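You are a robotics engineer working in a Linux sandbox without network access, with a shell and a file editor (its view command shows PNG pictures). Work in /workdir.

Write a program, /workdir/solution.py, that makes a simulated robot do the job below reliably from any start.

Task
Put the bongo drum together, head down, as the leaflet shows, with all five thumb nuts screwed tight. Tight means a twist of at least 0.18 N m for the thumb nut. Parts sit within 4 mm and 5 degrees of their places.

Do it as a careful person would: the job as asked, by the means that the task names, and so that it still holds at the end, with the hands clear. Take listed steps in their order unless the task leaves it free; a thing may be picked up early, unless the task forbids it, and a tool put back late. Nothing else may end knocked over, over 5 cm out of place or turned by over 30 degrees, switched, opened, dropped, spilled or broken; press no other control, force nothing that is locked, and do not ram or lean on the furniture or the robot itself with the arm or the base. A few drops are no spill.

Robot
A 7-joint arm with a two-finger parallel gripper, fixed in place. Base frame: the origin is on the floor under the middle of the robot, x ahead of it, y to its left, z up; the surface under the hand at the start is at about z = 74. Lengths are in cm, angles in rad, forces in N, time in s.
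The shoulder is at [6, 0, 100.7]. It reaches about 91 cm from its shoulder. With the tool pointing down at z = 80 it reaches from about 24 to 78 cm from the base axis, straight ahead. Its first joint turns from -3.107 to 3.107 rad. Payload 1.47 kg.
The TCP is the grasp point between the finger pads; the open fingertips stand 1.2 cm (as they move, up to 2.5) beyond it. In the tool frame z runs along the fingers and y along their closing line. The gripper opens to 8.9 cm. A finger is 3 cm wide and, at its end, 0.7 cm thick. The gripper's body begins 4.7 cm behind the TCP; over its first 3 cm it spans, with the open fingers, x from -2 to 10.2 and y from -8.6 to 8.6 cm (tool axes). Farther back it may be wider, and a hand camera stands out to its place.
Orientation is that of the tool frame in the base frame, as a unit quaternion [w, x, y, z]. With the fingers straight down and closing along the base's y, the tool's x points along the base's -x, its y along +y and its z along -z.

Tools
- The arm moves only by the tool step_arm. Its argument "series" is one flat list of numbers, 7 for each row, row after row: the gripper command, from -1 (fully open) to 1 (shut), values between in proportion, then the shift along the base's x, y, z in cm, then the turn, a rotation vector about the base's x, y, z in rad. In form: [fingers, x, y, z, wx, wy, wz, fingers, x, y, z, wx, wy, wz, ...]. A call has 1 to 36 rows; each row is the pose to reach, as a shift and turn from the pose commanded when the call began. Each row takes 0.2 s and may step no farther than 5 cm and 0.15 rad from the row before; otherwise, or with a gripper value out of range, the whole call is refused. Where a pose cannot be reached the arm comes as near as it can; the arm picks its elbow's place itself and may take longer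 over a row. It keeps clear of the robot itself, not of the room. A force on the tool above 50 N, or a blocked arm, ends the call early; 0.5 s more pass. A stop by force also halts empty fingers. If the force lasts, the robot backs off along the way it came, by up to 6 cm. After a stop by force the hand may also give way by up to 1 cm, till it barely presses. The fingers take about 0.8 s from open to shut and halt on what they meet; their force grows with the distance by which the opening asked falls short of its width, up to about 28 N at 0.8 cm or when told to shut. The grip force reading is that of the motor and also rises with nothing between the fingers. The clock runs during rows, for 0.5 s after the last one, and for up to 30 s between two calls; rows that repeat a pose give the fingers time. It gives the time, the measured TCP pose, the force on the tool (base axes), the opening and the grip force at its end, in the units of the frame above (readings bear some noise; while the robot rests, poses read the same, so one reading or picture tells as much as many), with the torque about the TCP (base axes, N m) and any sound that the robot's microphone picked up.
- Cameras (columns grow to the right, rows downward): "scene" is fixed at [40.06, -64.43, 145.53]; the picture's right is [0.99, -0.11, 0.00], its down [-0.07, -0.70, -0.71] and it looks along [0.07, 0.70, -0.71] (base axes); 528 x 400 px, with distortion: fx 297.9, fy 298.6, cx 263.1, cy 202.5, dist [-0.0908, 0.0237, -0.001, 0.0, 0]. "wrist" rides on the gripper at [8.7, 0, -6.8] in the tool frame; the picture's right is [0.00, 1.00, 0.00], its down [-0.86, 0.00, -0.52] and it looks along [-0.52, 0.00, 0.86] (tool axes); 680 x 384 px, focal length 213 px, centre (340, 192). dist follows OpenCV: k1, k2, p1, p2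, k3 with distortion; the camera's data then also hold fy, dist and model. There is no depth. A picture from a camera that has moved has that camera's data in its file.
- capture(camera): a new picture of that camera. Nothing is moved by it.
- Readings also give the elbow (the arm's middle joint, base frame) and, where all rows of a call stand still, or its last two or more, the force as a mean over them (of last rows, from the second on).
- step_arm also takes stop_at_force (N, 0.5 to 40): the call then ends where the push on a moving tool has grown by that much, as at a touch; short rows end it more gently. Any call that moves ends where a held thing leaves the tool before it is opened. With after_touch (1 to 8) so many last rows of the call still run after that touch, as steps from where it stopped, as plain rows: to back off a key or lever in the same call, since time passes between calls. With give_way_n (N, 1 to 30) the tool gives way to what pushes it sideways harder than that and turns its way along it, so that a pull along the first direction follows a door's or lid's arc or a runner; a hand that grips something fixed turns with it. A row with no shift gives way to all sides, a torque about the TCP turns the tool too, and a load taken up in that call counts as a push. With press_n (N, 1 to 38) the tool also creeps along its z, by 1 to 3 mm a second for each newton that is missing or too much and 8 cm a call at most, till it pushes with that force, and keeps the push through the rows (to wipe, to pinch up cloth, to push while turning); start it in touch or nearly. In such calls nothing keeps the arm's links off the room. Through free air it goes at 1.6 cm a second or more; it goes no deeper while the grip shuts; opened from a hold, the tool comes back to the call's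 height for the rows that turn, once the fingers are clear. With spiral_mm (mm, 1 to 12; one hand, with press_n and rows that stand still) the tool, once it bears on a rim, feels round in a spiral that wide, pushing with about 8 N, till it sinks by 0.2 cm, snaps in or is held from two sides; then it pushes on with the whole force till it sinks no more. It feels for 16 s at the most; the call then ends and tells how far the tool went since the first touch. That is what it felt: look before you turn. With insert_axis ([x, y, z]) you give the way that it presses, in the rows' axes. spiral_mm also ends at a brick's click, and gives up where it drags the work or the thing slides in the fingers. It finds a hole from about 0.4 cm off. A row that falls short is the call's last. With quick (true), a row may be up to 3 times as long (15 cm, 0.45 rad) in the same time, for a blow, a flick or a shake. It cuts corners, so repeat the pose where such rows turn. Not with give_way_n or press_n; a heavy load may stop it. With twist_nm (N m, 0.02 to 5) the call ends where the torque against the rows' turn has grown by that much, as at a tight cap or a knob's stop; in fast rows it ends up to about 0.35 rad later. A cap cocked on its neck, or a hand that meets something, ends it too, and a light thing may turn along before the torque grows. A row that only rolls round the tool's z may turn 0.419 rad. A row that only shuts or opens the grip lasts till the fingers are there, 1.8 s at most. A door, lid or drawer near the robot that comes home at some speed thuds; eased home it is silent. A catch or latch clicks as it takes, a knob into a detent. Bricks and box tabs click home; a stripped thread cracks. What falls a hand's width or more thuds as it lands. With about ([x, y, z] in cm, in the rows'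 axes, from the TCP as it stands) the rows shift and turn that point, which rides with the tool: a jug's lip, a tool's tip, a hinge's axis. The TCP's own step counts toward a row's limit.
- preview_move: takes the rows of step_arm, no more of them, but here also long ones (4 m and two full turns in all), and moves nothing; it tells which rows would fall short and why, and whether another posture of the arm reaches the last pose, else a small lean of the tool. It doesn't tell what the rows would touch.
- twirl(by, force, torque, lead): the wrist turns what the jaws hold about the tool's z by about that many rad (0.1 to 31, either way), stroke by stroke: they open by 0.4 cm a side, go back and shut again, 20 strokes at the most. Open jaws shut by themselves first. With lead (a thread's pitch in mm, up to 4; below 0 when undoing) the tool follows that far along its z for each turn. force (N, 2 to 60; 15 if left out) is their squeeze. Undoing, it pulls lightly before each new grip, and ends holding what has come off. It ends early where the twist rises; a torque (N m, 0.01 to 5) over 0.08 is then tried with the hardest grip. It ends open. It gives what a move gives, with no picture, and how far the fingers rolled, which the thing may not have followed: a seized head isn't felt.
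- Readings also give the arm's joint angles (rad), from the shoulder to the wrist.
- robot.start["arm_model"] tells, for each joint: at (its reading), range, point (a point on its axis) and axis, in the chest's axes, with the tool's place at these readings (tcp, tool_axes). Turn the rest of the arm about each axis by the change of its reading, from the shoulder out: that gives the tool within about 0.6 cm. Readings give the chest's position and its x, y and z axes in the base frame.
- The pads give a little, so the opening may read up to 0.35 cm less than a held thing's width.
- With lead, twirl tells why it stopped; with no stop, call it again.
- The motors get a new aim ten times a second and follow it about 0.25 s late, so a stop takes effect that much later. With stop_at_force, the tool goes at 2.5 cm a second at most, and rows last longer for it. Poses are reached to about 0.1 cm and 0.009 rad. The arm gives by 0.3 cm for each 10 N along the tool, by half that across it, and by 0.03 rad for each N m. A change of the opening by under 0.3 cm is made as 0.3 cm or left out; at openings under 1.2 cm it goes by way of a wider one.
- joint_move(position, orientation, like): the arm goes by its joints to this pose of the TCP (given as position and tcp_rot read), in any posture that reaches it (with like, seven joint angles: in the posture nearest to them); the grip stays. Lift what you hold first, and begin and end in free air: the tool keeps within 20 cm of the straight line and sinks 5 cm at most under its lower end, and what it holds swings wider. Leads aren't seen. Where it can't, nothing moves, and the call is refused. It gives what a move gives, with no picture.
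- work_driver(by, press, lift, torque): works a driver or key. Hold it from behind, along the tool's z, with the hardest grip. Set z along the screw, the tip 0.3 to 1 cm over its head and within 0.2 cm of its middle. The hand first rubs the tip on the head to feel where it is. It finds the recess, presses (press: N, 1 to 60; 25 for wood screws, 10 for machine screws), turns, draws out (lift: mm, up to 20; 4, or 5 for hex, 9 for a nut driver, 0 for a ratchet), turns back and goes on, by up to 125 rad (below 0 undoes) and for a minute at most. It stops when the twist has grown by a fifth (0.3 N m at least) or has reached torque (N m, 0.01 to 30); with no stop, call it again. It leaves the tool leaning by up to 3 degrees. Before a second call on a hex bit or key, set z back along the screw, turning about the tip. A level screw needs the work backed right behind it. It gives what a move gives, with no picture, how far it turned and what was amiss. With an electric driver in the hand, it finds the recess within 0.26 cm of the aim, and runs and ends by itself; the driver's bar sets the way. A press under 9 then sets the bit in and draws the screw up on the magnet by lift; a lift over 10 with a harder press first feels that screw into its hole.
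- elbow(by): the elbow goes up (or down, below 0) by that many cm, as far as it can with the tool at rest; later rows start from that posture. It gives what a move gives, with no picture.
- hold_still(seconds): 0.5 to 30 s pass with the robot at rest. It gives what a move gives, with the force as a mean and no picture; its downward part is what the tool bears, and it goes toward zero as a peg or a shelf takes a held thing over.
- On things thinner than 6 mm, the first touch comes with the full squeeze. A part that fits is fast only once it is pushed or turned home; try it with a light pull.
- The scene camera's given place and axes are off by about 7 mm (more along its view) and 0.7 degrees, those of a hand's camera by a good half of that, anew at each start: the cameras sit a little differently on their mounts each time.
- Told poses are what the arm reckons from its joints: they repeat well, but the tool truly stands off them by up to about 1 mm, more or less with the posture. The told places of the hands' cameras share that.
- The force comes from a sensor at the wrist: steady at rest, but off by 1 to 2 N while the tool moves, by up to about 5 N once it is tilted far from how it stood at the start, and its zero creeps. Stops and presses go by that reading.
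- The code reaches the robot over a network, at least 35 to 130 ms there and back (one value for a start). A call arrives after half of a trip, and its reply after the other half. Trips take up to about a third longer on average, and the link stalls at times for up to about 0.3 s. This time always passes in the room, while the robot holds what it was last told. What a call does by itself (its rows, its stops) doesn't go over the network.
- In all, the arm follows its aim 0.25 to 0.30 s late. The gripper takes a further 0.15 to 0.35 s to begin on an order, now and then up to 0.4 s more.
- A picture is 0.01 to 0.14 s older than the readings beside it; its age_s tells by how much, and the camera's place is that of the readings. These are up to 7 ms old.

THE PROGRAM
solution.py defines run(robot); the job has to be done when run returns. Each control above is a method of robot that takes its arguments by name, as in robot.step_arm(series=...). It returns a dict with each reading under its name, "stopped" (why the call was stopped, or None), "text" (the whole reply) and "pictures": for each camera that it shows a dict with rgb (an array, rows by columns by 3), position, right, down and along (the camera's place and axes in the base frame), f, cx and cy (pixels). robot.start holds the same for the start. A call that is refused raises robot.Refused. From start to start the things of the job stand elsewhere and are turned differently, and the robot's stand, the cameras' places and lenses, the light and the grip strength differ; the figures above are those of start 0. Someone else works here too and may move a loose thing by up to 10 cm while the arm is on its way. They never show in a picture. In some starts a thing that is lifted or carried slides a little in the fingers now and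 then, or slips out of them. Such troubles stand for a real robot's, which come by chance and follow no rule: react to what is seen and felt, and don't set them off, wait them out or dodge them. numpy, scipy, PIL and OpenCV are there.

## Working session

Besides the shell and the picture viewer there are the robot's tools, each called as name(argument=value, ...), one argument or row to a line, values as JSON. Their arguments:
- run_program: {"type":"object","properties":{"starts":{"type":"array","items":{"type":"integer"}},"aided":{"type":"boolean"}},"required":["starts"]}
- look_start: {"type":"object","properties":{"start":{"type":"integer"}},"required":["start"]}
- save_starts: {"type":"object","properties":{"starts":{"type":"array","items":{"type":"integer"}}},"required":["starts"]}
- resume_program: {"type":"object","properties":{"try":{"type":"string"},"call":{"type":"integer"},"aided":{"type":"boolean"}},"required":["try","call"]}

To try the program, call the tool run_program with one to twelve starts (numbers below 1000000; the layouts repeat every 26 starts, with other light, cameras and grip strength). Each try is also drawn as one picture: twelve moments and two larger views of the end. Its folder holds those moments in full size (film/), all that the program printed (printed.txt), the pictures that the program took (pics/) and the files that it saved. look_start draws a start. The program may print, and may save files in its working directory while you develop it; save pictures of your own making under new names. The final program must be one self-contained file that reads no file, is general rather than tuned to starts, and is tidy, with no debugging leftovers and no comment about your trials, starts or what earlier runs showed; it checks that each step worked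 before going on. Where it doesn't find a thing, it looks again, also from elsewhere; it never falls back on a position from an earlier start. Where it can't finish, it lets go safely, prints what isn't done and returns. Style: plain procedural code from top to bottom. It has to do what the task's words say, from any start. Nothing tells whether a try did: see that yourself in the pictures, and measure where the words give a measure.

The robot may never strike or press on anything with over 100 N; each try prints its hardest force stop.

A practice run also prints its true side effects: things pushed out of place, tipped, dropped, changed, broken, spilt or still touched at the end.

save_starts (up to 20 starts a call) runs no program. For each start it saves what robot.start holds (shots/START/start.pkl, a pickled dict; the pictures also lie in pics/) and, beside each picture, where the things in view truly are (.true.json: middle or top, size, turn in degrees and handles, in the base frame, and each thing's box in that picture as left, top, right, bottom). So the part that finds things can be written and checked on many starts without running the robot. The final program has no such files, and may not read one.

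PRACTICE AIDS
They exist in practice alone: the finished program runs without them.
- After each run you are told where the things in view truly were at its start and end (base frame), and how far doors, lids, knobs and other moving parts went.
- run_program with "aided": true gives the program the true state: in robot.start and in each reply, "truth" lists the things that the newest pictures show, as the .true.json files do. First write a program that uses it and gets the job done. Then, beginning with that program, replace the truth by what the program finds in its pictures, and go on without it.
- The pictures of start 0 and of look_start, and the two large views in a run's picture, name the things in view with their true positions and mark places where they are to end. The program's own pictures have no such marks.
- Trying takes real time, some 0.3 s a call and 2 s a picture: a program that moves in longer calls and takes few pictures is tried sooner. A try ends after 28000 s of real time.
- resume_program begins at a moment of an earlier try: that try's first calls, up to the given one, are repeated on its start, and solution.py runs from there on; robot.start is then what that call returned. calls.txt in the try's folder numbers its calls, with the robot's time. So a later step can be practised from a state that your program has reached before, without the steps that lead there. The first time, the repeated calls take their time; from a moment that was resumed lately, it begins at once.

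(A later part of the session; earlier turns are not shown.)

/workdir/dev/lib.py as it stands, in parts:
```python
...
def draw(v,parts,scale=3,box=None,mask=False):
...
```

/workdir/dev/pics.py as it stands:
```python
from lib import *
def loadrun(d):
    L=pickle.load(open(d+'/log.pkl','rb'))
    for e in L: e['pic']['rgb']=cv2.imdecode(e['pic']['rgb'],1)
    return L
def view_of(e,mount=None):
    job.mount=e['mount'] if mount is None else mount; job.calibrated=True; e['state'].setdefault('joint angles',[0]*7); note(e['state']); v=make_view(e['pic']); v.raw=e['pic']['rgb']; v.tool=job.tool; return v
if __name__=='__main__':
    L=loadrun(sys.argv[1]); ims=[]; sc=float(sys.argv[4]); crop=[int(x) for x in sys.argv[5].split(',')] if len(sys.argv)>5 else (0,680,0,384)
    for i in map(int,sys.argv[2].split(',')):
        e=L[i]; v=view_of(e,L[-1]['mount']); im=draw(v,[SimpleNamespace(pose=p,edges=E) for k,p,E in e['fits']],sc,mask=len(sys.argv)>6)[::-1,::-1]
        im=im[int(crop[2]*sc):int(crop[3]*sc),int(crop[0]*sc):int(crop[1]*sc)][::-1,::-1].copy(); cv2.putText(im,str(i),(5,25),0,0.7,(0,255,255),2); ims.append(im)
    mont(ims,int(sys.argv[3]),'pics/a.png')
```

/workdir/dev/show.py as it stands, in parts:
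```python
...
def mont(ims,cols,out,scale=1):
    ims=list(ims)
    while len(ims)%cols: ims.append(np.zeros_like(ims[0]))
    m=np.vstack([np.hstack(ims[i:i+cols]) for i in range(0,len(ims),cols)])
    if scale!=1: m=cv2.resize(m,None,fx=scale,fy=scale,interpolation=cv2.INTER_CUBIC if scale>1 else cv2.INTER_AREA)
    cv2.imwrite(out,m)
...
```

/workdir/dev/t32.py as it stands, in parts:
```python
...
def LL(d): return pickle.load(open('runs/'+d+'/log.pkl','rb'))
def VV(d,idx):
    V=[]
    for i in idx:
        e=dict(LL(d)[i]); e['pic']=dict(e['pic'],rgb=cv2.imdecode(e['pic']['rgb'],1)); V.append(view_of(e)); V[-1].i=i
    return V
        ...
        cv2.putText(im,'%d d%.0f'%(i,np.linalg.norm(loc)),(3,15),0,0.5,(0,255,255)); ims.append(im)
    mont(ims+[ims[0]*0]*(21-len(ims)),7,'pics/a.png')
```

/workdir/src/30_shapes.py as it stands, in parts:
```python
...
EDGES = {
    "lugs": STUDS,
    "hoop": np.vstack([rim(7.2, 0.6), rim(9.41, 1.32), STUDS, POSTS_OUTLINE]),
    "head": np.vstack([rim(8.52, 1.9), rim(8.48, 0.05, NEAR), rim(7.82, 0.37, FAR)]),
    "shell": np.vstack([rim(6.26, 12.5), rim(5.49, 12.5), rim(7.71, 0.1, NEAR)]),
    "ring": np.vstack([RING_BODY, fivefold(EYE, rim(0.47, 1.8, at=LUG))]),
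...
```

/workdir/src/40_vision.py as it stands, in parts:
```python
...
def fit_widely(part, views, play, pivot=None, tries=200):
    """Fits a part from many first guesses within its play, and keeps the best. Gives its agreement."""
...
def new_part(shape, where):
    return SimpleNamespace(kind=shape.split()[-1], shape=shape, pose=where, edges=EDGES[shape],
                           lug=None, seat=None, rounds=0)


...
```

run_program(
  starts=[1,2,21,10,16,18,4,13,24,19],
  aided=true,
)

```text
start 1: the program ran to its end; ended at 848 s after 362 calls; force stops 0; side effects: none; picture: runs/018_start1/film.png
truly, at the start (base frame, cm): drum hoop middle [32.8, 34.9, 82.4], turned -138.0 degrees; drum head middle [12.3, 50.4, 74.9], turned -38.0 degrees; drum shell middle [29.2, 74.7, 80.2], turned 179.0 degrees; bottom ring middle [63.2, 22.2, 74.9], turned -44.0 degrees; lug spacer middle [45.6, 5.8, 74.4], turned -161.0 degrees; lug spacer middle [43.1, 2.2, 74.4], turned 157.0 degrees; lug spacer middle [50.9, 1.2, 74.4], turned -179.0 degrees; lug spacer middle [53.5, 11.0, 74.4], turned 146.0 degrees; lug spacer middle [63.7, -3.3, 74.4], turned -6.0 degrees; thumb nut middle [43.6, 13.3, 74.7], turned 123.0 degrees; thumb nut middle [60.9, -12.4, 74.7], turned -140.0 degrees; thumb nut middle [51.9, 41.8, 74.7], turned 6.0 degrees; thumb nut middle [68.4, 2.0, 74.7], turned 52.0 degrees; thumb nut middle [59.2, 3.3, 74.7], turned 15.0 degrees
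truly, at the end (base frame, cm): drum hoop middle [32.8, 34.9, 82.4], turned -138.0 degrees; drum head middle [12.3, 50.4, 74.9], turned -38.0 degrees; drum shell middle [29.2, 74.7, 80.2], turned 179.0 degrees; bottom ring middle [63.2, 22.2, 74.9], turned -44.0 degrees; lug spacer middle [45.6, 5.8, 74.4], turned -161.0 degrees; lug spacer middle [43.1, 2.2, 74.4], turned 157.0 degrees; lug spacer middle [54.7, -4.9, 74.4], turned -26.0 degrees; lug spacer middle [53.5, 11.0, 74.4], turned 146.0 degrees; lug spacer middle [45.7, 16.1, 74.4], turned 44.0 degrees; thumb nut middle [45.7, 25.2, 74.7], turned 152.0 degrees; thumb nut middle [51.7, 1.1, 74.7], turned -45.0 degrees; thumb nut middle [51.9, 41.8, 74.7], turned 6.0 degrees; thumb nut middle [68.4, 2.0, 74.7], turned 52.0 degrees; thumb nut middle [59.2, 3.3, 74.7], turned 15.0 degrees
tumbled spacer [('spacer', np.float64(0.92))]
tumbled nut [('standing nut', np.float64(0.77))]
twice [('nut', np.float64(0.92))]
tumbled nut [('nut', np.float64(0.95))]
tumbled spacer [('spacer', np.float64(0.92))]
swept ['spacer', 'spacer', 'nut', 'nut']
spacer, upturned nut, standing nut, nut, nut, spacer,

start 2: the program ran to its end; ended at 929 s after 404 calls; force stops 0; side effects: none; picture: runs/018_start2/film.png
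truly, at the start (base frame, cm): drum hoop middle [23.0, 56.0, 82.4], turned 8.0 degrees; drum head middle [-4.2, 42.3, 74.9], turned 89.0 degrees; drum shell middle [-9.8, 68.8, 80.2], turned 10.0 degrees; bottom ring middle [52.5, 59.9, 74.9], turned 178.0 degrees; lug spacer middle [48.3, 41.1, 74.4], turned 69.0 degrees; lug spacer middle [24.2, 39.3, 74.4], turned 72.0 degrees; lug spacer middle [63.8, 33.2, 74.4], turned -107.0 degrees; lug spacer middle [30.4, 35.2, 74.4], turned -90.0 degrees; lug spacer middle [55.0, 41.3, 74.4], turned -8.0 degrees; thumb nut middle [31.7, 41.0, 74.7], turned 91.0 degrees; thumb nut middle [42.3, 44.9, 74.7], turned 165.0 degrees; thumb nut middle [60.3, 41.1, 74.7], turned 53.0 degrees; thumb nut middle [36.5, 36.2, 74.7], turned 150.0 degrees; thumb nut middle [43.7, 34.4, 74.7], turned 0.0 degrees
truly, at the end (base frame, cm): drum hoop middle [23.0, 56.0, 82.4], turned 8.0 degrees; drum head middle [-4.2, 42.3, 74.9], turned 89.0 degrees; drum shell middle [-9.8, 68.8, 80.2], turned 10.0 degrees; bottom ring middle [52.5, 59.9, 74.9], turned 178.0 degrees; lug spacer middle [48.3, 41.1, 74.4], turned 69.0 degrees; lug spacer middle [9.3, 44.2, 74.4], turned -146.0 degrees; lug spacer middle [24.3, 38.1, 74.4], turned -101.0 degrees; lug spacer middle [30.4, 35.2, 74.4], turned -90.0 degrees; lug spacer middle [55.0, 41.3, 74.4], turned -8.0 degrees; thumb nut middle [6.2, 53.2, 74.7], turned 117.0 degrees; thumb nut middle [42.3, 44.9, 74.7], turned 165.0 degrees; thumb nut middle [60.3, 41.1, 74.7], turned 53.0 degrees; thumb nut middle [36.4, 38.2, 74.7], turned -7.0 degrees; thumb nut middle [43.7, 34.4, 74.7], turned 0.0 degrees
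tumbled spacer [('spacer', np.float64(0.91))]
tumbled nut [('standing nut', np.float64(0.73))]
twice [('nut', np.float64(0.9))]
tumbled nut [('standing nut', np.float64(0.8))]
tumbled spacer [('spacer', np.float64(0.92))]
swept ['spacer', 'spacer', 'nut', 'standing nut']
spacer, upturned nut, standing nut, nut, standing nut, nut, spacer,

start 21: the program ran to its end; ended at 647 s after 295 calls; force stops 0; side effects: none; picture: runs/018_start21/film.png
truly, at the start (base frame, cm): drum hoop middle [46.4, -6.8, 82.4], turned -93.0 degrees; drum head middle [36.5, 20.7, 74.9], turned 91.0 degrees; drum shell middle [63.3, 25.0, 80.2], turned -13.0 degrees; bottom ring middle [50.5, -33.2, 74.9], turned -89.0 degrees; lug spacer middle [34.4, -36.4, 74.4], turned 102.0 degrees; lug spacer middle [33.8, -31.5, 74.4], turned -18.0 degrees; lug spacer middle [27.2, 2.9, 74.4], turned -152.0 degrees; lug spacer middle [28.3, -6.5, 74.4], turned 139.0 degrees; lug spacer middle [38.2, -56.3, 74.4], turned 157.0 degrees; thumb nut middle [31.4, -49.5, 74.7], turned -141.0 degrees; thumb nut middle [28.4, -35.7, 74.7], turned -132.0 degrees; thumb nut middle [32.6, -22.6, 74.7], turned -120.0 degrees; thumb nut middle [30.2, -57.1, 74.7], turned -45.0 degrees; thumb nut middle [39.6, -47.7, 74.7], turned 103.0 degrees; leaflet middle [76.8, -13.6, 87.3], turned -97.0 degrees
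truly, at the end (base frame, cm): drum hoop middle [46.3, -6.9, 82.4], turned -92.0 degrees; drum head middle [36.5, 20.7, 74.9], turned 91.0 degrees; drum shell middle [63.3, 25.0, 80.2], turned -13.0 degrees; bottom ring middle [50.5, -33.2, 74.9], turned -89.0 degrees; lug spacer middle [34.4, -36.4, 74.4], turned 102.0 degrees; lug spacer middle [33.8, -31.5, 74.4], turned -18.0 degrees; lug spacer middle [50.3, 25.6, 74.4], turned 92.0 degrees; lug spacer middle [28.3, -6.5, 74.4], turned 139.0 degrees; lug spacer middle [38.2, -56.3, 74.4], turned 157.0 degrees; thumb nut middle [31.4, -49.5, 74.7], turned -141.0 degrees; thumb nut middle [53.3, 10.5, 74.7], turned -138.0 degrees; thumb nut middle [49.9, 16.6, 74.7], turned 4.0 degrees; thumb nut middle [30.2, -57.1, 74.7], turned -45.0 degrees; thumb nut middle [39.6, -47.7, 74.7], turned 103.0 degrees
tumbled spacer [('spacer', np.float64(0.96))]
tumbled nut [('standing nut', np.float64(0.74))]
twice [('nut', np.float64(0.91))]
tumbled nut [('nut', np.float64(0.93))]
tumbled spacer [('spacer', np.float64(0.96))]
swept ['spacer', 'nut', 'nut']
lost spacer
nut, nut, spacer,

start 10: the program ran to its end; ended at 992 s after 394 calls; force stops 0; side effects: none; picture: runs/018_start10/film.png
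truly, at the start (base frame, cm): drum hoop middle [17.7, 50.4, 82.4], turned -178.0 degrees; drum head middle [-8.2, 35.1, 74.9], turned 110.0 degrees; drum shell middle [-6.1, 56.6, 80.2], turned 4.0 degrees; bottom ring middle [44.5, 53.5, 74.9], turned 0.0 degrees; lug spacer middle [60.2, 42.1, 74.4], turned -44.0 degrees; lug spacer middle [27.1, 34.0, 74.4], turned 166.0 degrees; lug spacer middle [49.3, 35.1, 74.4], turned -135.0 degrees; lug spacer middle [37.1, 39.1, 74.4], turned -172.0 degrees; lug spacer middle [59.0, 29.9, 74.4], turned 147.0 degrees; thumb nut middle [13.2, 30.1, 74.7], turned 173.0 degrees; thumb nut middle [68.1, 41.5, 74.7], turned -54.0 degrees; thumb nut middle [44.0, 32.7, 74.7], turned -146.0 degrees; thumb nut middle [50.3, 29.4, 74.7], turned -24.0 degrees; thumb nut middle [63.1, 55.3, 74.7], turned -110.0 degrees
truly, at the end (base frame, cm): drum hoop middle [17.7, 50.4, 82.4], turned -178.0 degrees; drum head middle [-8.2, 35.1, 74.9], turned 110.0 degrees; drum shell middle [-6.1, 56.6, 80.2], turned 4.0 degrees; bottom ring middle [44.5, 53.5, 74.9], turned 0.0 degrees; lug spacer middle [28.2, 35.6, 74.4], turned 132.0 degrees; lug spacer middle [31.2, 41.6, 74.4], turned -114.0 degrees; lug spacer middle [49.3, 35.1, 74.4], turned -135.0 degrees; lug spacer middle [37.1, 39.1, 74.4], turned -172.0 degrees; lug spacer middle [59.0, 29.9, 74.4], turned 147.0 degrees; thumb nut middle [13.2, 30.1, 74.7], turned 173.0 degrees; thumb nut middle [68.1, 41.5, 74.7], turned -54.0 degrees; thumb nut middle [43.3, 32.8, 74.7], turned -108.0 degrees; thumb nut middle [34.2, 32.8, 74.7], turned 95.0 degrees; thumb nut middle [63.1, 55.3, 74.7], turned -110.0 degrees
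tumbled spacer [('spacer', np.float64(0.91))]
tumbled nut [('standing nut', np.float64(0.7))]
twice [('nut', np.float64(0.93))]
tumbled nut [('standing nut', np.float64(0.76))]
tumbled spacer [('spacer', np.float64(0.92))]
swept ['spacer', 'spacer', 'nut', 'standing nut']
spacer, upturned nut, standing nut, nut, standing nut, nut, spacer,

start 16: the program ran to its end; ended at 775 s after 337 calls; force stops 0; side effects: none; picture: runs/018_start16/film.png
truly, at the start (base frame, cm): drum hoop middle [46.1, 38.8, 82.4], turned -38.0 degrees; drum head middle [21.9, 51.4, 74.9], turned 152.0 degrees; drum shell middle [35.7, 69.0, 80.2], turned 27.0 degrees; bottom ring middle [82.8, 16.3, 74.9], turned 26.0 degrees; lug spacer middle [59.0, -1.6, 74.4], turned 9.0 degrees; lug spacer middle [48.0, 15.6, 74.4], turned 139.0 degrees; lug spacer middle [31.2, 23.4, 74.4], turned -143.0 degrees; lug spacer middle [46.4, 9.2, 74.4], turned -108.0 degrees; lug spacer middle [68.8, 4.5, 74.4], turned 66.0 degrees; thumb nut middle [16.4, 34.4, 74.7], turned -139.0 degrees; thumb nut middle [42.5, 17.2, 74.7], turned -161.0 degrees; thumb nut middle [51.9, 22.2, 74.7], turned -26.0 degrees; thumb nut middle [54.2, 15.8, 74.7], turned -93.0 degrees; thumb nut middle [78.5, -6.3, 74.7], turned -176.0 degrees
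truly, at the end (base frame, cm): 
tumbled spacer [('standing spacer', np.float64(0.54))]
tumbled nut [('nut', np.float64(0.94))]
tumbled nut [('standing nut', np.float64(0.8))]
tumbled spacer [('spacer', np.float64(0.92))]
swept ['spacer', 'nut', 'standing nut']
standing spacer, spacer, nut, standing nut, nut, spacer,

start 18: the program ran to its end; ended at 1011 s after 436 calls; force stops 0; side effects: none; picture: runs/018_start18/film.png
truly, at the start (base frame, cm): drum hoop middle [25.4, 48.7, 82.4], turned -5.0 degrees; drum head middle [-0.3, 36.7, 74.9], turned 1.0 degrees; drum shell middle [-2.2, 56.5, 80.2], turned -106.0 degrees; bottom ring middle [51.4, 54.8, 74.9], turned 0.0 degrees; lug spacer middle [55.8, 31.9, 74.4], turned 60.0 degrees; lug spacer middle [42.9, 36.4, 74.4], turned 142.0 degrees; lug spacer middle [58.2, 39.2, 74.4], turned -84.0 degrees; lug spacer middle [44.3, 29.9, 74.4], turned -104.0 degrees; lug spacer middle [66.9, 56.2, 74.4], turned -53.0 degrees; thumb nut middle [18.9, 31.0, 74.7], turned -77.0 degrees; thumb nut middle [12.5, 28.0, 74.7], turned -112.0 degrees; thumb nut middle [38.1, 30.2, 74.7], turned -31.0 degrees; thumb nut middle [67.9, 27.8, 74.7], turned -45.0 degrees; thumb nut middle [68.2, 38.0, 74.7], turned 89.0 degrees
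truly, at the end (base frame, cm): drum hoop middle [25.4, 48.7, 82.4], turned -5.0 degrees; drum head middle [-0.3, 36.7, 74.9], turned 1.0 degrees; drum shell middle [-2.2, 56.5, 80.2], turned -106.0 degrees; bottom ring middle [51.4, 54.8, 74.9], turned 0.0 degrees; lug spacer middle [55.8, 31.9, 74.4], turned 60.0 degrees; lug spacer middle [44.4, 30.0, 74.4], turned 155.0 degrees; lug spacer middle [58.2, 39.2, 74.4], turned -84.0 degrees; lug spacer middle [43.8, 38.6, 74.4], turned -127.0 degrees; lug spacer middle [66.9, 56.2, 74.4], turned -53.0 degrees; thumb nut middle [13.9, 35.5, 74.7], turned 155.0 degrees; thumb nut middle [12.5, 28.0, 74.7], turned -112.0 degrees; thumb nut middle [37.7, 35.6, 74.7], turned -160.0 degrees; thumb nut middle [67.9, 27.8, 74.7], turned -45.0 degrees; thumb nut middle [68.2, 38.0, 74.7], turned 89.0 degrees
truly, parts that move: card box lid flap turns from 90 (shut) to 0 (open) degrees: 0 at the start, 0 to 0 on the way, 0 at the end
tumbled spacer [('spacer', np.float64(0.94))]
tumbled nut [('standing nut', np.float64(0.7))]
twice [('nut', np.float64(0.93))]
tumbled nut [('standing nut', np.float64(0.74))]
tumbled spacer [('standing spacer', np.float64(0.52))]
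swept ['spacer', 'nut', 'standing nut']
spacer, upturned nut, standing nut, nut, standing nut, nut, standing spacer, spacer,

start 4: the program ran to its end; ended at 631 s after 256 calls; force stops 0; side effects: none; picture: runs/018_start4/film.png
truly, at the start (base frame, cm): drum hoop middle [48.8, -11.3, 82.4], turned 94.0 degrees; drum head middle [28.7, 15.1, 74.9], turned -143.0 degrees; drum shell middle [52.9, 19.5, 80.2], turned -88.0 degrees; bottom ring middle [48.5, -35.5, 74.9], turned -90.0 degrees; lug spacer middle [31.8, -17.2, 74.4], turned 18.0 degrees; lug spacer middle [23.0, -1.8, 74.4], turned -86.0 degrees; lug spacer middle [30.6, -57.6, 74.4], turned 168.0 degrees; lug spacer middle [23.0, -28.4, 74.4], turned 12.0 degrees; lug spacer middle [33.0, -38.3, 74.4], turned -134.0 degrees; thumb nut middle [23.4, -22.9, 74.7], turned 97.0 degrees; thumb nut middle [34.2, -4.9, 74.7], turned -172.0 degrees; thumb nut middle [34.1, -30.2, 74.7], turned 145.0 degrees; thumb nut middle [30.1, -43.6, 74.7], turned -130.0 degrees; thumb nut middle [24.9, -9.3, 74.7], turned -97.0 degrees
truly, at the end (base frame, cm): drum hoop middle [48.8, -11.3, 82.4], turned 94.0 degrees; drum head middle [28.7, 15.1, 74.9], turned -143.0 degrees; drum shell middle [52.9, 19.5, 80.2], turned -88.0 degrees; bottom ring middle [48.5, -35.5, 74.9], turned -90.0 degrees; lug spacer middle [56.3, 4.2, 74.4], turned 88.0 degrees; lug spacer middle [23.0, -28.4, 74.4], turned 12.0 degrees; lug spacer middle [37.0, -31.4, 74.4], turned -161.0 degrees; thumb nut middle [29.3, -40.9, 74.7], turned 170.0 degrees; thumb nut middle [34.2, -4.9, 74.7], turned -172.0 degrees; thumb nut middle [34.1, -30.2, 74.7], turned 145.0 degrees; thumb nut middle [27.6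, -31.9, 75.3], turned -62.0 degrees; thumb nut middle [24.9, -9.3, 74.7], turned -97.0 degrees; leaflet middle [74.9, -19.2, 87.3], turned -83.0 degrees
truly, parts that move: card box lid flap turns from 90 (shut) to 0 (open) degrees: 0 at the start, 0 to 0 on the way, 0 at the end
tumbled spacer [('spacer', np.float64(0.92))]
at call 79 T the nut has slipped from the fingers
tumbled nut [('nut', np.float64(0.94))]
tumbled spacer [('spacer', np.float64(0.92))]
swept ['spacer', 'spacer', 'nut']
spacer, nut, spacer,

start 13: the program ran to its end; ended at 992 s after 409 calls; force stops 0; side effects: none; picture: runs/018_start13/film.png
truly, at the start (base frame, cm): drum hoop middle [12.4, 56.2, 82.4], turned -1.0 degrees; drum head middle [-9.5, 46.8, 74.9], turned 0.0 degrees; drum shell middle [-10.6, 66.4, 80.2], turned -103.0 degrees; bottom ring middle [40.5, 63.5, 74.9], turned 0.0 degrees; lug spacer middle [63.9, 47.2, 74.4], turned -89.0 degrees; lug spacer middle [57.8, 50.6, 74.4], turned -161.0 degrees; lug spacer middle [8.5, 41.9, 74.4], turned -10.0 degrees; lug spacer middle [35.1, 44.1, 74.4], turned -46.0 degrees; lug spacer middle [56.2, 68.8, 74.4], turned 72.0 degrees; thumb nut middle [26.8, 46.4, 74.7], turned 1.0 degrees; thumb nut middle [39.8, 47.5, 74.7], turned -11.0 degrees; thumb nut middle [25.0, 69.9, 74.7], turned 93.0 degrees; thumb nut middle [45.7, 49.6, 74.7], turned 3.0 degrees; thumb nut middle [50.9, 47.1, 74.7], turned -165.0 degrees
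truly, at the end (base frame, cm): 
tumbled spacer [('spacer', np.float64(0.96))]
tumbled nut [('standing nut', np.float64(0.75))]
twice [('nut', np.float64(0.9))]
tumbled nut [('standing nut', np.float64(0.68))]
tumbled spacer [('spacer', np.float64(0.96))]
swept ['spacer', 'spacer', 'nut', 'standing nut']
spacer, upturned nut, standing nut, nut, standing nut, nut, spacer,

start 24: the program ran to its end; ended at 853 s after 363 calls; force stops 0; side effects: none; picture: runs/018_start24/film.png
truly, at the start (base frame, cm): drum hoop middle [3.7, 54.2, 82.4], turned 172.0 degrees; drum head middle [-22.1, 33.8, 74.9], turned 116.0 degrees; drum shell middle [-22.1, 58.6, 80.2], turned -5.0 degrees; bottom ring middle [35.4, 54.4, 74.9], turned 2.0 degrees; lug spacer middle [-0.5, 25.3, 74.4], turned 21.0 degrees; lug spacer middle [4.3, 38.4, 74.4], turned -107.0 degrees; lug spacer middle [33.1, 31.4, 74.4], turned -150.0 degrees; lug spacer middle [22.0, 29.5, 74.4], turned -100.0 degrees; lug spacer middle [54.5, 38.3, 74.4], turned -172.0 degrees; thumb nut middle [49.6, 32.3, 74.7], turned -137.0 degrees; thumb nut middle [14.9, 38.2, 74.7], turned 84.0 degrees; thumb nut middle [29.6, 36.4, 74.7], turned 21.0 degrees; thumb nut middle [42.0, 34.3, 74.7], turned -143.0 degrees; thumb nut middle [58.7, 44.5, 74.7], turned -144.0 degrees
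truly, at the end (base frame, cm): 
tumbled spacer [('spacer', np.float64(0.92))]
tumbled nut [('standing nut', np.float64(0.79))]
twice [('nut', np.float64(0.89))]
tumbled nut [('standing nut', np.float64(0.75))]
tumbled spacer [('spacer', np.float64(0.92))]
swept ['spacer', 'spacer', 'nut', 'standing nut']
spacer, nut, standing nut, nut, spacer,

start 19: the program ran to its end; ended at 677 s after 288 calls; force stops 0; side effects: none; picture: runs/018_start19/film.png
truly, at the start (base frame, cm): drum hoop middle [59.5, 31.5, 82.4], turned -39.0 degrees; drum head middle [24.5, 39.7, 74.9], turned 127.0 degrees; drum shell middle [41.0, 52.6, 80.2], turned 59.0 degrees; bottom ring middle [88.0, 6.7, 74.9], turned -102.0 degrees; lug spacer middle [43.3, 25.0, 74.4], turned -121.0 degrees; lug spacer middle [37.0, 31.4, 74.4], turned -79.0 degrees; lug spacer middle [37.8, 23.8, 74.4], turned -54.0 degrees; lug spacer middle [72.0, -4.7, 74.4], turned 84.0 degrees; lug spacer middle [75.2, -16.4, 74.4], turned 9.0 degrees; thumb nut middle [55.6, 11.5, 74.7], turned -117.0 degrees; thumb nut middle [60.6, 8.8, 74.7], turned -39.0 degrees; thumb nut middle [71.7, 18.1, 74.7], turned -122.0 degrees; thumb nut middle [49.2, 8.1, 74.7], turned 97.0 degrees; thumb nut middle [50.6, 17.2, 74.7], turned -94.0 degrees
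truly, at the end (base frame, cm): drum hoop middle [59.5, 31.5, 82.4], turned -39.0 degrees; drum head middle [24.5, 39.7, 74.9], turned 127.0 degrees; drum shell middle [41.0, 52.6, 80.2], turned 59.0 degrees; bottom ring middle [88.0, 6.7, 74.9], turned -102.0 degrees; lug spacer middle [48.4, 20.5, 74.4], turned -121.0 degrees; lug spacer middle [37.0, 31.4, 74.4], turned -79.0 degrees; lug spacer middle [37.8, 23.8, 74.4], turned -54.0 degrees; lug spacer middle [60.1, 0.4, 74.4], turned 18.0 degrees; thumb nut middle [55.6, 11.6, 74.7], turned -80.0 degrees; thumb nut middle [60.6, 8.8, 74.7], turned -39.0 degrees; thumb nut middle [71.7, 18.1, 74.7], turned -122.0 degrees; thumb nut middle [43.0, 36.7, 74.7], turned -152.0 degrees; thumb nut middle [50.6, 17.2, 74.7], turned -94.0 degrees; leaflet middle [74.7, 54.5, 87.3], turned -41.0 degrees
truly, parts that move: card box lid flap turns from 90 (shut) to 0 (open) degrees: 0 at the start, 0 to 0 on the way, 0 at the end
at call 51 T the fingers missed the spacer
tumbled nut [('nut', np.float64(0.94))]
at call 111 T the nut has slipped from the fingers
tumbled spacer [('standing spacer', np.float64(0.53))]
swept ['standing spacer', 'nut']
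nut, at call 209 T the nut has slipped from the fingers
standing spacer, at call 269 T the spacer has slipped from the fingers
```

```bash
cd /workdir && for s in 21 24; do echo "== $s"; grep -A1 "confirm>look" runs/018_start$s/out.txt | grep -v "^--" | paste - - | sed -E 's/ +/ /g; s/take>close_on>confirm>look//' | cut -c1-170; grep SPOTS runs/018_start$s/out.txt; done; echo; dev/lg 018_start4 66 98 200 | cut -c1-200
```

```text
== 21
46 PIC 20 	 fitW fake spacer 1 at [27.19 2.84 74. ] tilt [-0. 0.] d [-0.09 -0.02 -0. ] [-0. -0. 0.] agree [ 0.87 77. ]
74 PIC 25 	 fitW fake nut 1 at [ 32.56 -22.75 74. ] tilt [ 0. -0.] d [-0.08 -0.14 0. ] [-0. -0. -0.] agree [ 0.81 80. ]
100 PIC 30 	 fitW standing nut 1 at [50.83 16.7 74. ] tilt [-0. -0.] d [0.07 0.06 0. ] [-0. 0. 0.4] agree [ 0.84 50. ]
126 PIC 35 	 fitW fake nut 1 at [ 28.32 -35.77 74. ] tilt [-0. 0.] d [-0.12 -0.04 -0. ] [-0. -0. -0.] agree [ 0.81 80. ]
155 PIC 40 	 fitW fake spacer 1 at [54.41 10. 74. ] tilt [-0. 0.] d [-0.06 -0.03 -0. ] [-0. -0. 0.] agree [ 0.87 62. ]
233 PIC 69 	 fitW nut 1 at [51.03 15.7 74. ] tilt [-0. -0.] d [ 0.18 -0.08 0. ] [ 0. -0. 0.] agree [ 0.69 78. ]
257 PIC 75 	 fitW nut 1 at [61.08 3.02 74. ] tilt [0. 0.] d [-0.02 -0.06 0. ] [ 0. -0. -0.] agree [ 0.8 79. ]
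281 PIC 81 	 fitW spacer 1 at [51.03 24.29 74. ] tilt [0. 0.] d [0.02 0.05 0. ] [-0. 0. 0.] agree [ 0.82 75. ]
SPOTS [('spacer', array([53.27, 10.58, 74.  ])), ('nut', array([50.24, 16.56, 74.  ])), ('nut', array([59.4 ,  4.51, 74.  ])), ('spacer', array([50.38, 22.52, 74.  ]))]
== 24
57 PIC 22 	 fitW fake spacer 1 at [-0.47 25.4 74. ] tilt [0. 0.] d [ 0. -0.03 -0. ] [-0. 0. -0.] agree [ 0.82 76. ]
82 PIC 27 	 fitW fake nut 1 at [29.63 36.51 74. ] tilt [-0. -0.] d [0.07 0.07 0. ] [-0. 0. 0.] agree [ 0.9 65. ]
108 PIC 32 	 fitW standing nut 1 at [23.28 39.44 74. ] tilt [0. 0.] d [ 0.14 -0.03 -0. ] [-0. -0. -0.4] agree [ 0.8 53. ]
132 PIC 37 	 fitW fake nut 1 at [14.93 38.34 74. ] tilt [-0. -0.] d [-0.01 0.11 -0. ] [-0. -0. 0.] agree [ 0.88 65. ]
156 PIC 42 	 fitW fake spacer 1 at [33.2 31.52 74. ] tilt [-0. -0.] d [0.12 0.05 0. ] [ 0. -0. -0.] agree [ 0.91 62. ]
252 PIC 65 	 fitW spacer 1 at [18.11 45.78 74. ] tilt [-0. -0.] d [0.09 0.03 0. ] [ 0. -0. -0.] agree [ 0.86 75. ]
276 PIC 71 	 fitW nut 1 at [24.2 39.74 74. ] tilt [-0. 0.] d [ 0.14 0.24 -0. ] [ 0. 0. -0.] agree [ 0.71 78. ]
300 PIC 77 	 fitW standing nut 1 at [14.8 39.3 74. ] tilt [-0. -0.] d [ 0.16 0.02 -0. ] [ 0. -0. -0.2] agree [ 0.82 53. ]
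325 PIC 82 	 fitW nut 1 at [15.76 39.5 74. ] tilt [-0. -0.] d [0.11 0.07 0. ] [ 0. -0. -0.] agree [ 0.89 79. ]
349 PIC 88 	 fitW spacer 1 at [36.76 36.69 74. ] tilt [0. 0.] d [ 0.18 -0.02 0. ] [-0. 0. -0.] agree [ 0.88 75. ]
SPOTS [('spacer', array([20.5 , 45.39, 74.  ])), ('nut', array([23.49, 39.49, 74.  ])), ('nut', array([14.37, 39.42, 74.  ])), ('spacer', array([35.43, 36.49, 74.  ]))]

66 take>close_on>set_fingers t 139.1 [32.25, -49.72, 95.97] F [0.2, -0.1, 0.2] w 4.37 q [-1.11, 0.31, 0.04, 1.66, -0.01, 1.17, -2.35] 
67 joint close_on>cross>move_joints t 141.6 [32.19, -47.83, 96.22] F [0.2, -0.3, 0.0] w 4.37 q [-1.1, 0.46, 0.2, 1.45, -0.36, 1.5, -0.83] 
68 joint close_on>cross>move_joints t 144.2 [31.85, -45.56, 96.29] F [0.2, -0.3, 0.2] w 4.37 q [-1.13, 0.5, 0.44, 1.5, -0.73, 1.68, 0.73] 
69 joint close_on>cross>move_joints t 146.9 [31.14, -43.08, 96.12] F [0.3, -0.4, 0.1] w 4.37 q [-1.16, 0.44, 0.62, 1.76, -1.04, 1.72, 2.37] 
70 take>close_on>travel>move <8N> t 153.8 [31.19, -42.98, 80.94] F [0.1, -0.3, 0.4] w 4.37 q [-1.1, 0.72, 0.52, 1.79, -1.14, 1.58, 2.62] 
71 PIC 25 take>close_on>confirm>look
 fitW fake nut 1 at [30.04 -43.57 74.] tilt [0. -0.] d [0.02 0.08 -0.] [-0. 0. 0.] agree [0.9 65.]
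72 take>close_on>move t 155.1 [31.19, -43.02, 79.83] F [0.4, -0.2, 0.2] w 4.37 q [-1.09, 0.74, 0.51, 1.79, -1.16, 1.58, 2.63] 
73 ke>close_on>feel_down>move <4.0N> t 157.2 [31.12, -42.92, 76.82] F [0.2, -0.4, 0.3] w 4.37 q [-1.09, 0.81, 0.5, 1.78, -1.19, 1.55, 2.67] 
74 take>close_on>set_fingers t 159.2 [31.12, -42.92, 76.83] F [0.3, -0.4, 0.5] w 2.6 q [-1.09, 0.81, 0.5, 1.78, -1.19, 1.55, 2.67] 
75 take>move t 160.6 [31.1, -42.9, 80.84] F [0.3, -0.1, -0.6] w 2.6 q [-1.1, 0.71, 0.52, 1.8, -1.14, 1.57, 2.62] 
76 >set_down>carry>go_up>move t 162.9 [31.1, -42.93, 96.66] F [0.2, -0.4, -0.4] w 2.6 q [-1.15, 0.42, 0.6, 1.76, -1.03, 1.72, 2.36] 
77 joint wn>carry>cross>move_joints t 165.4 [31.39, -43.63, 96.94] F [0.1, 0.0, -0.4] w 2.6 q [-1.16, 0.52, 0.55, 1.51, -0.81, 1.8, 0.9] 
78 joint wn>carry>cross>move_joints t 167.9 [31.28, -44.08, 96.18] F [0.3, 0.3, -0.5] w 2.6 q [-1.17, 0.56, 0.44, 1.36, -0.56, 1.8, -0.55] 
79 _over>set_down>travel>move <5N> t 170.1 [31.29, -44.02, 91.93] F [0.4, 0.1, 0.2] w 0.0 q [-1.17, 0.59, 0.43, 1.44, -0.57, 1.7, -0.51] stopped in row 2: the held thing left the tool {'heard': 'thud'
TROUBLE the nut has slipped from the fingers over>set_down>travel>move>note
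===== ('recover',) after call 79 real 324
80 recover>set_fingers t 171.4 [31.29, -44.03, 91.92] F [0.2, 0.1, 0.2] w 2.0 q [-1.17, 0.59, 0.43, 1.44, -0.57, 1.7, -0.51] 
81 over>views_round>rise>move t 172.6 [31.27, -43.95, 95.91] F [0.2, -0.2, -0.1] w 2.0 q [-1.16, 0.56, 0.42, 1.38, -0.56, 1.79, -0.55] 
82 joint ws_round>cross>move_joints t 174.5 [31.33, -44.11, 96.11] F [0.1, -0.1, 0.4] w 2.0 q [-1.09, 0.35, 0.17, 1.59, -0.27, 1.48, -1.49] 
83 joint ws_round>cross>move_joints t 176.3 [31.23, -43.99, 95.96] F [0.1, 0.0, 0.0] w 2.0 q [-1.05, 0.13, -0.0, 1.91, -0.0, 1.1, -2.35] 
84 PIC 26 recover>views_round>look
85 joint ws_round>cross>move_joints t 179.0 [31.31, -44.02, 96.05] F [0.3, -0.2, 0.1] w 2.0 q [-1.04, 0.13, -0.01, 1.9, 0.0, 1.11, -0.78] 
86 PIC 27 recover>views_round>look
87 joint ws_round>cross>move_joints t 181.7 [31.31, -44.02, 96.01] F [0.3, -0.1, 0.0] w 2.0 q [-0.93, 0.13, -0.13, 1.9, 0.02, 1.11, 0.77] 
88 PIC 28 recover>views_round>look
89 joint ws_round>cross>move_joints t 184.4 [31.3, -44.01, 96.01] F [0.3, -0.4, 0.0] w 2.0 q [-0.94, 0.13, -0.12, 1.9, 0.02, 1.1, 2.34] 
90 PIC 29 recover>views_round>look
91 joint ws_round>cross>move_joints t 187.1 [49.61, -11.4, 95.98] F [0.4, 0.0, -0.1] w 2.0 q [-0.49, -0.05, 0.23, 2.12, 0.01, 1.07, 2.08] 
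92 PIC 30 >measure_drum>views_round>look
93 joint ws_round>cross>move_joints t 190.3 [49.65, -11.38, 96.05] F [0.2, 0.0, 0.0] w 2.0 q [-0.41, -0.05, 0.16, 2.12, 0.0, 1.07, -0.0] 
94 PIC 31 >measure_drum>views_round>look
95 joint ws_round>cross>move_joints t 194.7 [49.65, -11.4, 96.06] F [0.1, 0.0, -0.1] w 2.0 q [-0.34, -0.05, 0.08, 2.12, 0.0, 1.07, -2.1] 
96 PIC 32 >measure_drum>views_round>look
 fitW hoop 3 at [49.66 -11.34 74.] tilt [-0. -0.] d [-0.01 -0.01 0.] [0. 0. 0.1] agree [0.78 928.]
 fitW head 3 at [28.66 14.72 74.] tilt [0. 0.] d [-0.5 0.55 -0.] [-0. 0. -0.] agree [0.74 300.]
 fitW ring 7 at [47.52 -35.59 74.] tilt [0. -0.] d [0.05 0.01 -0.] [0. 0. -0.2] agree [0.76 2032.]
 fitW spacer 7 at [22.99 -28.46 74.] tilt [0. -0.] d [0.02 0.02 0.] [0. 0. -0.] agree [0.95 449.]
 fitW spacer 5 at [33.98 -48.72 74.] tilt [0. -0.] d [0.03 0.03 -0.] [0. 0. 0.] agree [0.93 283.]
 fitW spacer 7 at [31.77 -17.16 74.] tilt [0. -0.] d [-0. -0.04 0.] [0. 0. -0.] agree [0.94 300.]
 fitW spacer 7 at [36.98 -31.46 74.] tilt [0. -0.] d [0.02 0. 0.] [0. 0. -0.] agree [0.87 377.]
 fitW spacer 4 at [30.54 -57.71 74.] tilt [-0. 0.] d [0.01 -0.04 -0.] [-0. -0. -0.] agree [0.95 219.]
 fitW standing spacer 3 at [64.4 -7.73 74.] tilt [-0. 0.] d [-0.16 0. -0.] [-0. -0. 2.8] agree [0.38 180.]
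 fitW standing spacer 3 at [66.04 0.56 74.] tilt [-0. 0.] d [0.27 0.37 -0.] [-0. 0. 97.7] agree [0.39 96.]
 fitW standing spacer 3 at [63.83 -2.73 74.] tilt [0. -0.] d [-0.15 -0.62 -0.] [0. 0. 2.9] agree [0.34 138.]
 fitW standing spacer 4 at [65.17 -14.42 74.] tilt [0. 0.] d [0.26 -0.42 0.] [-0. 0. 0.8] agree [0.32 147.]
 fitW nut 7 at [23.39 -22.92 74.] tilt [-0. -0.] d [0.05 -0.02 0.] [0. -0. 0.] agree [0.9 386.]
 fitW nut 7 at [34.11 -30.27 74.] tilt [-0. -0.] d [-0.03 -0.03 0.] [0. -0. -0.] agree [0.79 417.]
 fitW nut 5 at [34.21 -4.95 74.] tilt [-0. 0.] d [0.01 -0.05 -0.] [-0. -0. -0.] agree [0.72 239.]
 fitW nut 6 at [24.9 -9.28 74.] tilt [-0. 0.] d [-0.03 -0.04 0.] [-0. -0. -0.] agree [0.88 170.]
 fitW nut 7 at [28. -31.75 74.] tilt [-0. -0.] d [-0.18 -0.1 0.] [0. -0. 0.] agree [0.37 463.]
 fitW standing nut 7 at [27.78 -31.87 74.] tilt [0. 0.] d [0.01 0.09 -0.] [-0. 0. -151.5] agree [0.83 276.]
 fitW standing nut 7 at [34.19 -30.17 74.] tilt [-0. 0.] d [0.1 0.17 -0.] [-0. -0. -111.2] agree [0.63 291.]
 fitW standing nut 5 at [34.24 -5.05 74.] tilt [0. -0.] d [-0.07 0.52 -0.] [-0. 0. -153.4] agree [0.61 152.]
97 take>close_on>set_fingers t 226.2 [49.64, -11.31, 95.96] F [0.3, -0.2, 0.0] w 4.39 q [-0.34, -0.05, 0.08, 2.12, 0.0, 1.07, -2.09] 
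98 joint close_on>cross>move_joints t 228.5 [36.89, -20.49, 96.28] F [0.3, -0.1, 0.1] w 4.39 q [-0.55, -0.1, -0.11, 2.14, 0.12, 1.38, -0.81] 
```

```bash
cd /workdir && dev/lg 018_start19 44 66 200; dev/lg 018_start19 104 112 200;  dev/lg 018_start19 203 210 200; dev/lg 018_start19 260 270 200
```

```text
44 take>close_on>set_fingers t 76.6 [58.8, 30.78, 96.0] F [-0.1, 0.2, -0.1] w 3.8 q [0.54, 0.5, -0.01, 1.39, 0.01, 1.25, 2.35] 
45 joint close_on>cross>move_joints t 81.3 [43.07, 25.19, 96.33] F [0.2, -0.2, -0.3] w 3.8 q [0.87, -0.08, -0.0, 2.23, -0.71, 1.1, -1.22] 
46 take>close_on>travel>move <8N> t 88.3 [43.07, 25.19, 81.01] F [0.1, 0.2, 0.1] w 3.8 q [0.84, 0.23, -0.02, 2.33, -0.94, 0.8, -0.88] 
47 PIC 20 take>close_on>confirm>look
 fitW fake spacer 1 at [43.27 25.07 74.] tilt [-0. -0.] d [0.01 0.01 0.] [0. 0. 0.] agree [0.78 76.]
48 take>close_on>move t 89.4 [43.08, 25.27, 80.03] F [0.3, 0.0, -0.2] w 3.8 q [0.84, 0.25, -0.02, 2.33, -0.96, 0.78, -0.86] 
49 ke>close_on>feel_down>move <4.0N> t 91.6 [43.12, 25.15, 77.02] F [-0.1, 0.1, 0.1] w 3.8 q [0.84, 0.33, -0.03, 2.31, -1.02, 0.73, -0.78] 
50 take>close_on>set_fingers t 93.0 [43.12, 25.16, 77.02] F [0.0, 0.0, -0.1] w 0.0 q [0.84, 0.34, -0.03, 2.31, -1.02, 0.74, -0.79] 
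51 take>close_on>set_fingers t 94.6 [43.12, 25.16, 77.02] F [0.1, 0.1, -0.1] w 3.8 q [0.84, 0.34, -0.03, 2.31, -1.02, 0.74, -0.79] 
TROUBLE the fingers missed the spacer take>close_on
===== ('recover',) after call 51 real 181
52 recover>set_fingers t 95.4 [43.12, 25.16, 77.02] F [0.1, -0.2, -0.1] w 3.8 q [0.84, 0.34, -0.03, 2.31, -1.02, 0.74, -0.79] 
53 over>views_round>rise>move t 96.6 [43.11, 25.16, 80.97] F [0.1, -0.4, -0.5] w 3.8 q [0.83, 0.23, -0.01, 2.33, -0.95, 0.8, -0.89] 
54 iews_round>rise>go_up>move t 98.2 [43.07, 25.15, 95.99] F [0.2, 0.2, -0.4] w 3.8 q [0.82, -0.08, 0.04, 2.24, -0.71, 1.09, -1.22] 
55 joint ws_round>cross>move_joints t 99.7 [43.28, 25.25, 96.11] F [0.1, 0.2, 0.1] w 3.8 q [0.78, -0.04, -0.04, 2.12, -0.35, 1.11, -1.79] 
56 joint ws_round>cross>move_joints t 101.1 [43.27, 25.03, 95.99] F [0.3, 0.2, -0.4] w 3.8 q [0.72, -0.06, -0.13, 2.13, -0.01, 1.07, -2.35] 
57 PIC 21 recover>views_round>look
58 joint ws_round>cross>move_joints t 103.7 [43.25, 25.06, 96.0] F [0.0, 0.0, 0.0] w 3.8 q [0.65, -0.06, -0.06, 2.13, -0.0, 1.07, -0.78] 
59 PIC 22 recover>views_round>look
60 joint ws_round>cross>move_joints t 106.4 [43.23, 25.05, 95.99] F [-0.1, 0.2, -0.1] w 3.8 q [0.59, -0.06, 0.0, 2.13, -0.0, 1.07, 0.78] 
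61 PIC 23 recover>views_round>look
62 joint ws_round>cross>move_joints t 109.0 [43.22, 25.05, 95.98] F [-0.2, 0.2, -0.1] w 3.8 q [0.52, -0.06, 0.07, 2.13, 0.0, 1.07, 2.35] 
63 PIC 24 recover>views_round>look
64 joint ws_round>cross>move_joints t 110.7 [59.02, 30.87, 95.95] F [-0.2, 0.0, -0.5] w 3.8 q [0.53, 0.51, 0.0, 1.38, 0.0, 1.26, 2.09] 
65 PIC 25 >measure_drum>views_round>look
66 joint ws_round>cross>move_joints t 113.9 [58.99, 30.86, 95.96] F [-0.3, 0.4, -0.1] w 3.8 q [0.52, 0.51, 0.01, 1.38, -0.0, 1.26, 0.0] 
104 joint close_on>cross>move_joints t 228.5 [54.43, 12.17, 96.1] F [0.4, -0.3, -0.7] w 4.4 q [0.6, -0.09, -0.1, 2.41, -1.44, 0.82, 2.11] 
105 take>close_on>travel>move <8N> t 235.4 [54.42, 12.2, 80.93] F [0.6, 0.3, -0.5] w 4.4 q [0.59, 0.31, -0.08, 2.37, -1.75, 0.82, 2.6] 
106 PIC 33 take>close_on>confirm>look
 fitW fake nut 1 at [55.47 11.53 74.] tilt [0. -0.] d [-0.03 -0.01 0.] [-0. -0. -0.] agree [0.91 65.]
107 take>close_on>move t 236.5 [54.3, 12.24, 79.85] F [0.2, 0.2, -0.5] w 4.4 q [0.64, 0.34, -0.13, 2.36, -1.77, 0.79, 2.63] 
108 ke>close_on>feel_down>move <4.0N> t 238.5 [54.38, 12.1, 76.85] F [0.0, 0.1, -0.3] w 4.4 q [0.63, 0.44, -0.13, 2.33, -1.83, 0.81, 2.73] 
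109 take>close_on>set_fingers t 240.3 [54.39, 12.12, 76.85] F [0.1, 0.0, -0.5] w 2.81 q [0.63, 0.44, -0.12, 2.33, -1.81, 0.81, 2.72] 
110 take>move t 241.7 [54.4, 12.14, 80.8] F [0.1, 0.4, -1.4] w 2.81 q [0.63, 0.32, -0.12, 2.37, -1.75, 0.8, 2.61] 
111 >set_down>carry>go_up>move t 244.0 [54.34, 12.14, 96.77] F [0.5, 0.3, -1.0] w 0.0 q [0.61, -0.1, -0.1, 2.4, -1.42, 0.84, 2.09] stopped in row 7: the held thing left the tool {'heard': 'thud'}
TROUBLE the nut has slipped from the fingers set_down>carry>go_up>move>note
===== ('recover',) after call 111 real 482
112 recover>set_fingers t 245.2 [54.34, 12.14, 96.76] F [0.4, 0.2, -0.9] w 2.0 q [0.61, -0.1, -0.1, 2.4, -1.42, 0.84, 2.09] 
203 ke>close_on>feel_down>move <4.0N> t 471.9 [44.93, 36.34, 76.66] F [0.0, -0.1, -0.3] w 4.36 q [0.72, 0.5, 0.04, 1.99, -0.02, 0.65, 0.91] 
204 take>close_on>set_fingers t 473.8 [44.94, 36.35, 76.68] F [0.0, 0.1, -0.1] w 2.6 q [0.72, 0.5, 0.04, 1.99, -0.02, 0.65, 0.91] 
205 take>move t 475.2 [44.92, 36.31, 80.71] F [-0.2, -0.1, -0.7] w 2.6 q [0.71, 0.42, 0.04, 1.98, -0.02, 0.74, 0.91] 
206 PIC 67 take>check_hold>look
 fit nut 1 at [44.93 36.31 78.03] tilt [0.2 -0.2] d [-0.02 -0.01 0.] [0.1 0.2 0.] agree [0.87 56.] hold [0.01 0.01 2.68]
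207 set_down>carry>go_up>move t 477.5 [44.91, 36.33, 96.0] F [-0.2, 0.1, -0.8] w 2.6 q [0.7, 0.21, 0.05, 1.8, -0.01, 1.13, 0.9] 
208 joint wn>carry>cross>move_joints t 479.4 [42.95, 36.68, 96.0] F [0.0, -0.3, -0.8] w 2.6 q [0.72, 0.18, 0.07, 1.85, -0.01, 1.12, -0.11] 
209 set_down>travel>move <5N> t 482.8 [43.0, 36.65, 88.63] F [0.0, -0.3, -0.2] w 0.0 q [0.71, 0.26, 0.08, 1.96, -0.02, 0.93, -0.1] stopped in row 2: the held thing left the tool {'heard': 'thud'}
TROUBLE the nut has slipped from the fingers set_down>travel>move>note
===== ('recover',) after call 209 real 1032
210 recover>set_fingers t 484.2 [43.01, 36.66, 88.64] F [-0.1, -0.4, 0.0] w 2.0 q [0.71, 0.26, 0.08, 1.96, -0.02, 0.92, -0.1] 
260 joint ws_round>cross>move_joints t 604.0 [61.0, 0.75, 95.99] F [0.4, -0.4, 0.0] w 3.16 q [-0.03, 0.27, 0.05, 1.72, -0.02, 1.15, -2.35] 
261 PIC 83 roll_over>views_round>look
 fitW ring 4 at [86.98 6.95 74.] tilt [-0. -0.] d [0.11 0.01 0.] [0. -0. -0.2] agree [0.77 1112.]
 fitW spacer 4 at [60.64 1.06 74.] tilt [-0. -0.] d [0.01 -0. 0.] [0. -0. 0.] agree [0.92 288.]
 fitW spacer 4 at [75.2 -16.32 74.] tilt [-0. 0.] d [0.01 0.03 0.] [-0. -0. 0.] agree [0.96 228.]
 fitW spacer 3 at [37.7 23.79 74.] tilt [0. 0.] d [0. 0. 0.] [-0. 0. 0.] agree [0.86 154.]
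 fitW spacer 2 at [36.82 31.49 74.] tilt [-0. -0.] d [-0.06 0.08 0.] [0. -0. -0.] agree [0.87 77.]
 fitW spacer 4 at [48.3 20.48 74.] tilt [0. -0.] d [-0.02 0.07 0.] [0. 0. 0.] agree [0.85 152.]
 fitW standing spacer 4 at [80.26 5.91 74.] tilt [-0. 0.] d [-1.87 0.06 0.] [-0. -0. 9.7] agree [0.32 184.]
 fitW nut 4 at [55.54 11.65 74.] tilt [0. -0.] d [0. -0. 0.] [0. 0. 0.] agree [0.93 292.]
 fitW nut 4 at [60.51 8.84 74.] tilt [-0. -0.] d [0.03 -0.01 0.] [0. -0. -0.] agree [0.93 301.]
 fitW nut 4 at [50.59 17.26 74.] tilt [0. -0.] d [0.03 -0.03 0.] [0. 0. -0.] agree [0.92 167.]
 fitW nut 4 at [71.64 18.08 74.] tilt [0. 0.] d [-0.06 -0.06 -0.] [-0. 0. -0.] agree [0.9 195.]
262 take>close_on>set_fingers t 612.2 [61.0, 0.74, 95.99] F [0.3, -0.4, 0.3] w 3.76 q [-0.03, 0.27, 0.05, 1.72, -0.02, 1.15, -2.35] 
263 joint close_on>cross>move_joints t 615.7 [60.61, 1.02, 95.88] F [0.4, -0.5, 0.0] w 3.76 q [0.06, 0.26, -0.04, 1.74, 0.01, 1.15, 0.02] 
264 take>close_on>travel>move <8N> t 622.6 [60.65, 1.09, 80.58] F [0.4, 0.0, -0.1] w 3.76 q [0.02, 0.46, -0.0, 1.92, 0.0, 0.77, 0.04] 
265 PIC 84 take>close_on>confirm>look
 fitW spacer 1 at [60.62 1. 74.] tilt [-0. -0.] d [-0.02 -0.06 -0.] [-0. 0. -0.] agree [0.86 75.]
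266 take>close_on>move t 623.7 [60.66, 0.98, 79.63] F [0.5, -0.5, -0.1] w 3.76 q [0.02, 0.48, 0.0, 1.92, 0.0, 0.74, 0.02] 
267 ke>close_on>feel_down>move <4.0N> t 626.0 [60.6, 1.0, 76.61] F [0.8, -0.5, 0.0] w 3.76 q [0.02, 0.54, 0.0, 1.93, 0.0, 0.68, 0.03] 
268 take>close_on>set_fingers t 627.4 [60.6, 1.0, 76.6] F [0.7, -0.4, -0.2] w 1.84 q [0.02, 0.54, 0.0, 1.93, 0.0, 0.68, 0.03] 
269 take>move t 628.6 [60.57, 0.99, 80.58] F [0.4, -0.3, -0.4] w 0.0 q [0.02, 0.46, 0.0, 1.92, 0.0, 0.76, 0.03] stopped in row 4: the held thing left the tool 
TROUBLE the spacer has slipped from the fingers take>move>note
===== ('recover',) after call 269 real 1255
270 recover>set_fingers t 630.0 [60.56, 0.99, 80.56] F [0.2, -0.3, -0.5] w 2.0 q [0.02, 0.46, 0.0, 1.92, 0.0, 0.76, 0.03] 
```

```bash
cd /workdir && cat > dev/t36.py <<'E'
# close views of nuts in confirm: flat vs upturned
from t32 import *
import glob
ims=[]
for d in sorted(glob.glob('runs/018_*')):
    d=d[5:]; L=LL(d); n=0
    for i,e in enumerate(L):
        if 'confirm' in e['where'] and e['fits'] and e['fits'][0][0]=='nut' and len(e['fits'][0][2]) in(len(EDGES['nut']),len(EDGES['upturned nut'])):
            v=VV(d,[i])[0]; P=e['fits'][0][1]; a=new_part('nut',P); b=new_part('upturned nut',P); play=(.3,.3,0,0,0,.02)
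            sa=fit_widely(a,[v],play,tries=30); sb=fit_widely(b,[v],play,tries=30); lean=np.arcsin(v.tool[2,0])
            if sb>sa-0.15:
                print(d,i,'lean %.1f flat %.2f up %.2f'%(lean,sa,sb)); 
                for p in(a,b): im=draw(v,[p],4,(240,240)); cv2.putText(im,'%s %d'%(d[4:],i),(3,15),0,0.5,(0,255,255)); ims.append(im)
mont(ims[:24]+[ims[0]*0]*(-len(ims[:24])%6),6,'pics/a.png')
E
python dev/t36.py
```

```text
018_start1 25 lean 1.0 flat 0.89 up 0.88
018_start1 69 lean 0.0 flat 0.80 up 0.92
018_start1 70 lean 1.0 flat 0.84 up 0.84
018_start10 27 lean 1.0 flat 0.90 up 0.90
018_start10 37 lean 1.0 flat 0.91 up 0.91
018_start10 73 lean -0.0 flat 0.76 up 0.84
018_start10 74 lean 1.0 flat 0.86 up 0.87
018_start13 27 lean 1.0 flat 0.86 up 0.85
018_start13 37 lean 1.0 flat 0.90 up 0.91
018_start13 71 lean 0.0 flat 0.86 up 0.92
018_start13 72 lean 1.0 flat 0.83 up 0.83
018_start16 30 lean 1.0 flat 0.90 up 0.90
018_start18 27 lean 1.0 flat 0.90 up 0.89
018_start18 37 lean 1.0 flat 0.90 up 0.89
018_start18 73 lean 0.0 flat 0.80 up 0.92
018_start18 74 lean 1.0 flat 0.87 up 0.87
018_start19 33 lean 1.0 flat 0.91 up 0.90
018_start2 27 lean 1.0 flat 0.88 up 0.88
018_start2 37 lean 1.0 flat 0.91 up 0.90
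018_start2 73 lean -0.0 flat 0.76 up 0.89
018_start2 74 lean 1.0 flat 0.87 up 0.88
018_start21 69 lean 0.0 flat 0.69 up 0.70
018_start24 27 lean 1.0 flat 0.90 up 0.89
018_start24 37 lean 1.0 flat 0.88 up 0.88
018_start24 71 lean 0.0 flat 0.71 up 0.73
018_start4 25 lean 1.0 flat 0.90 up 0.88
```

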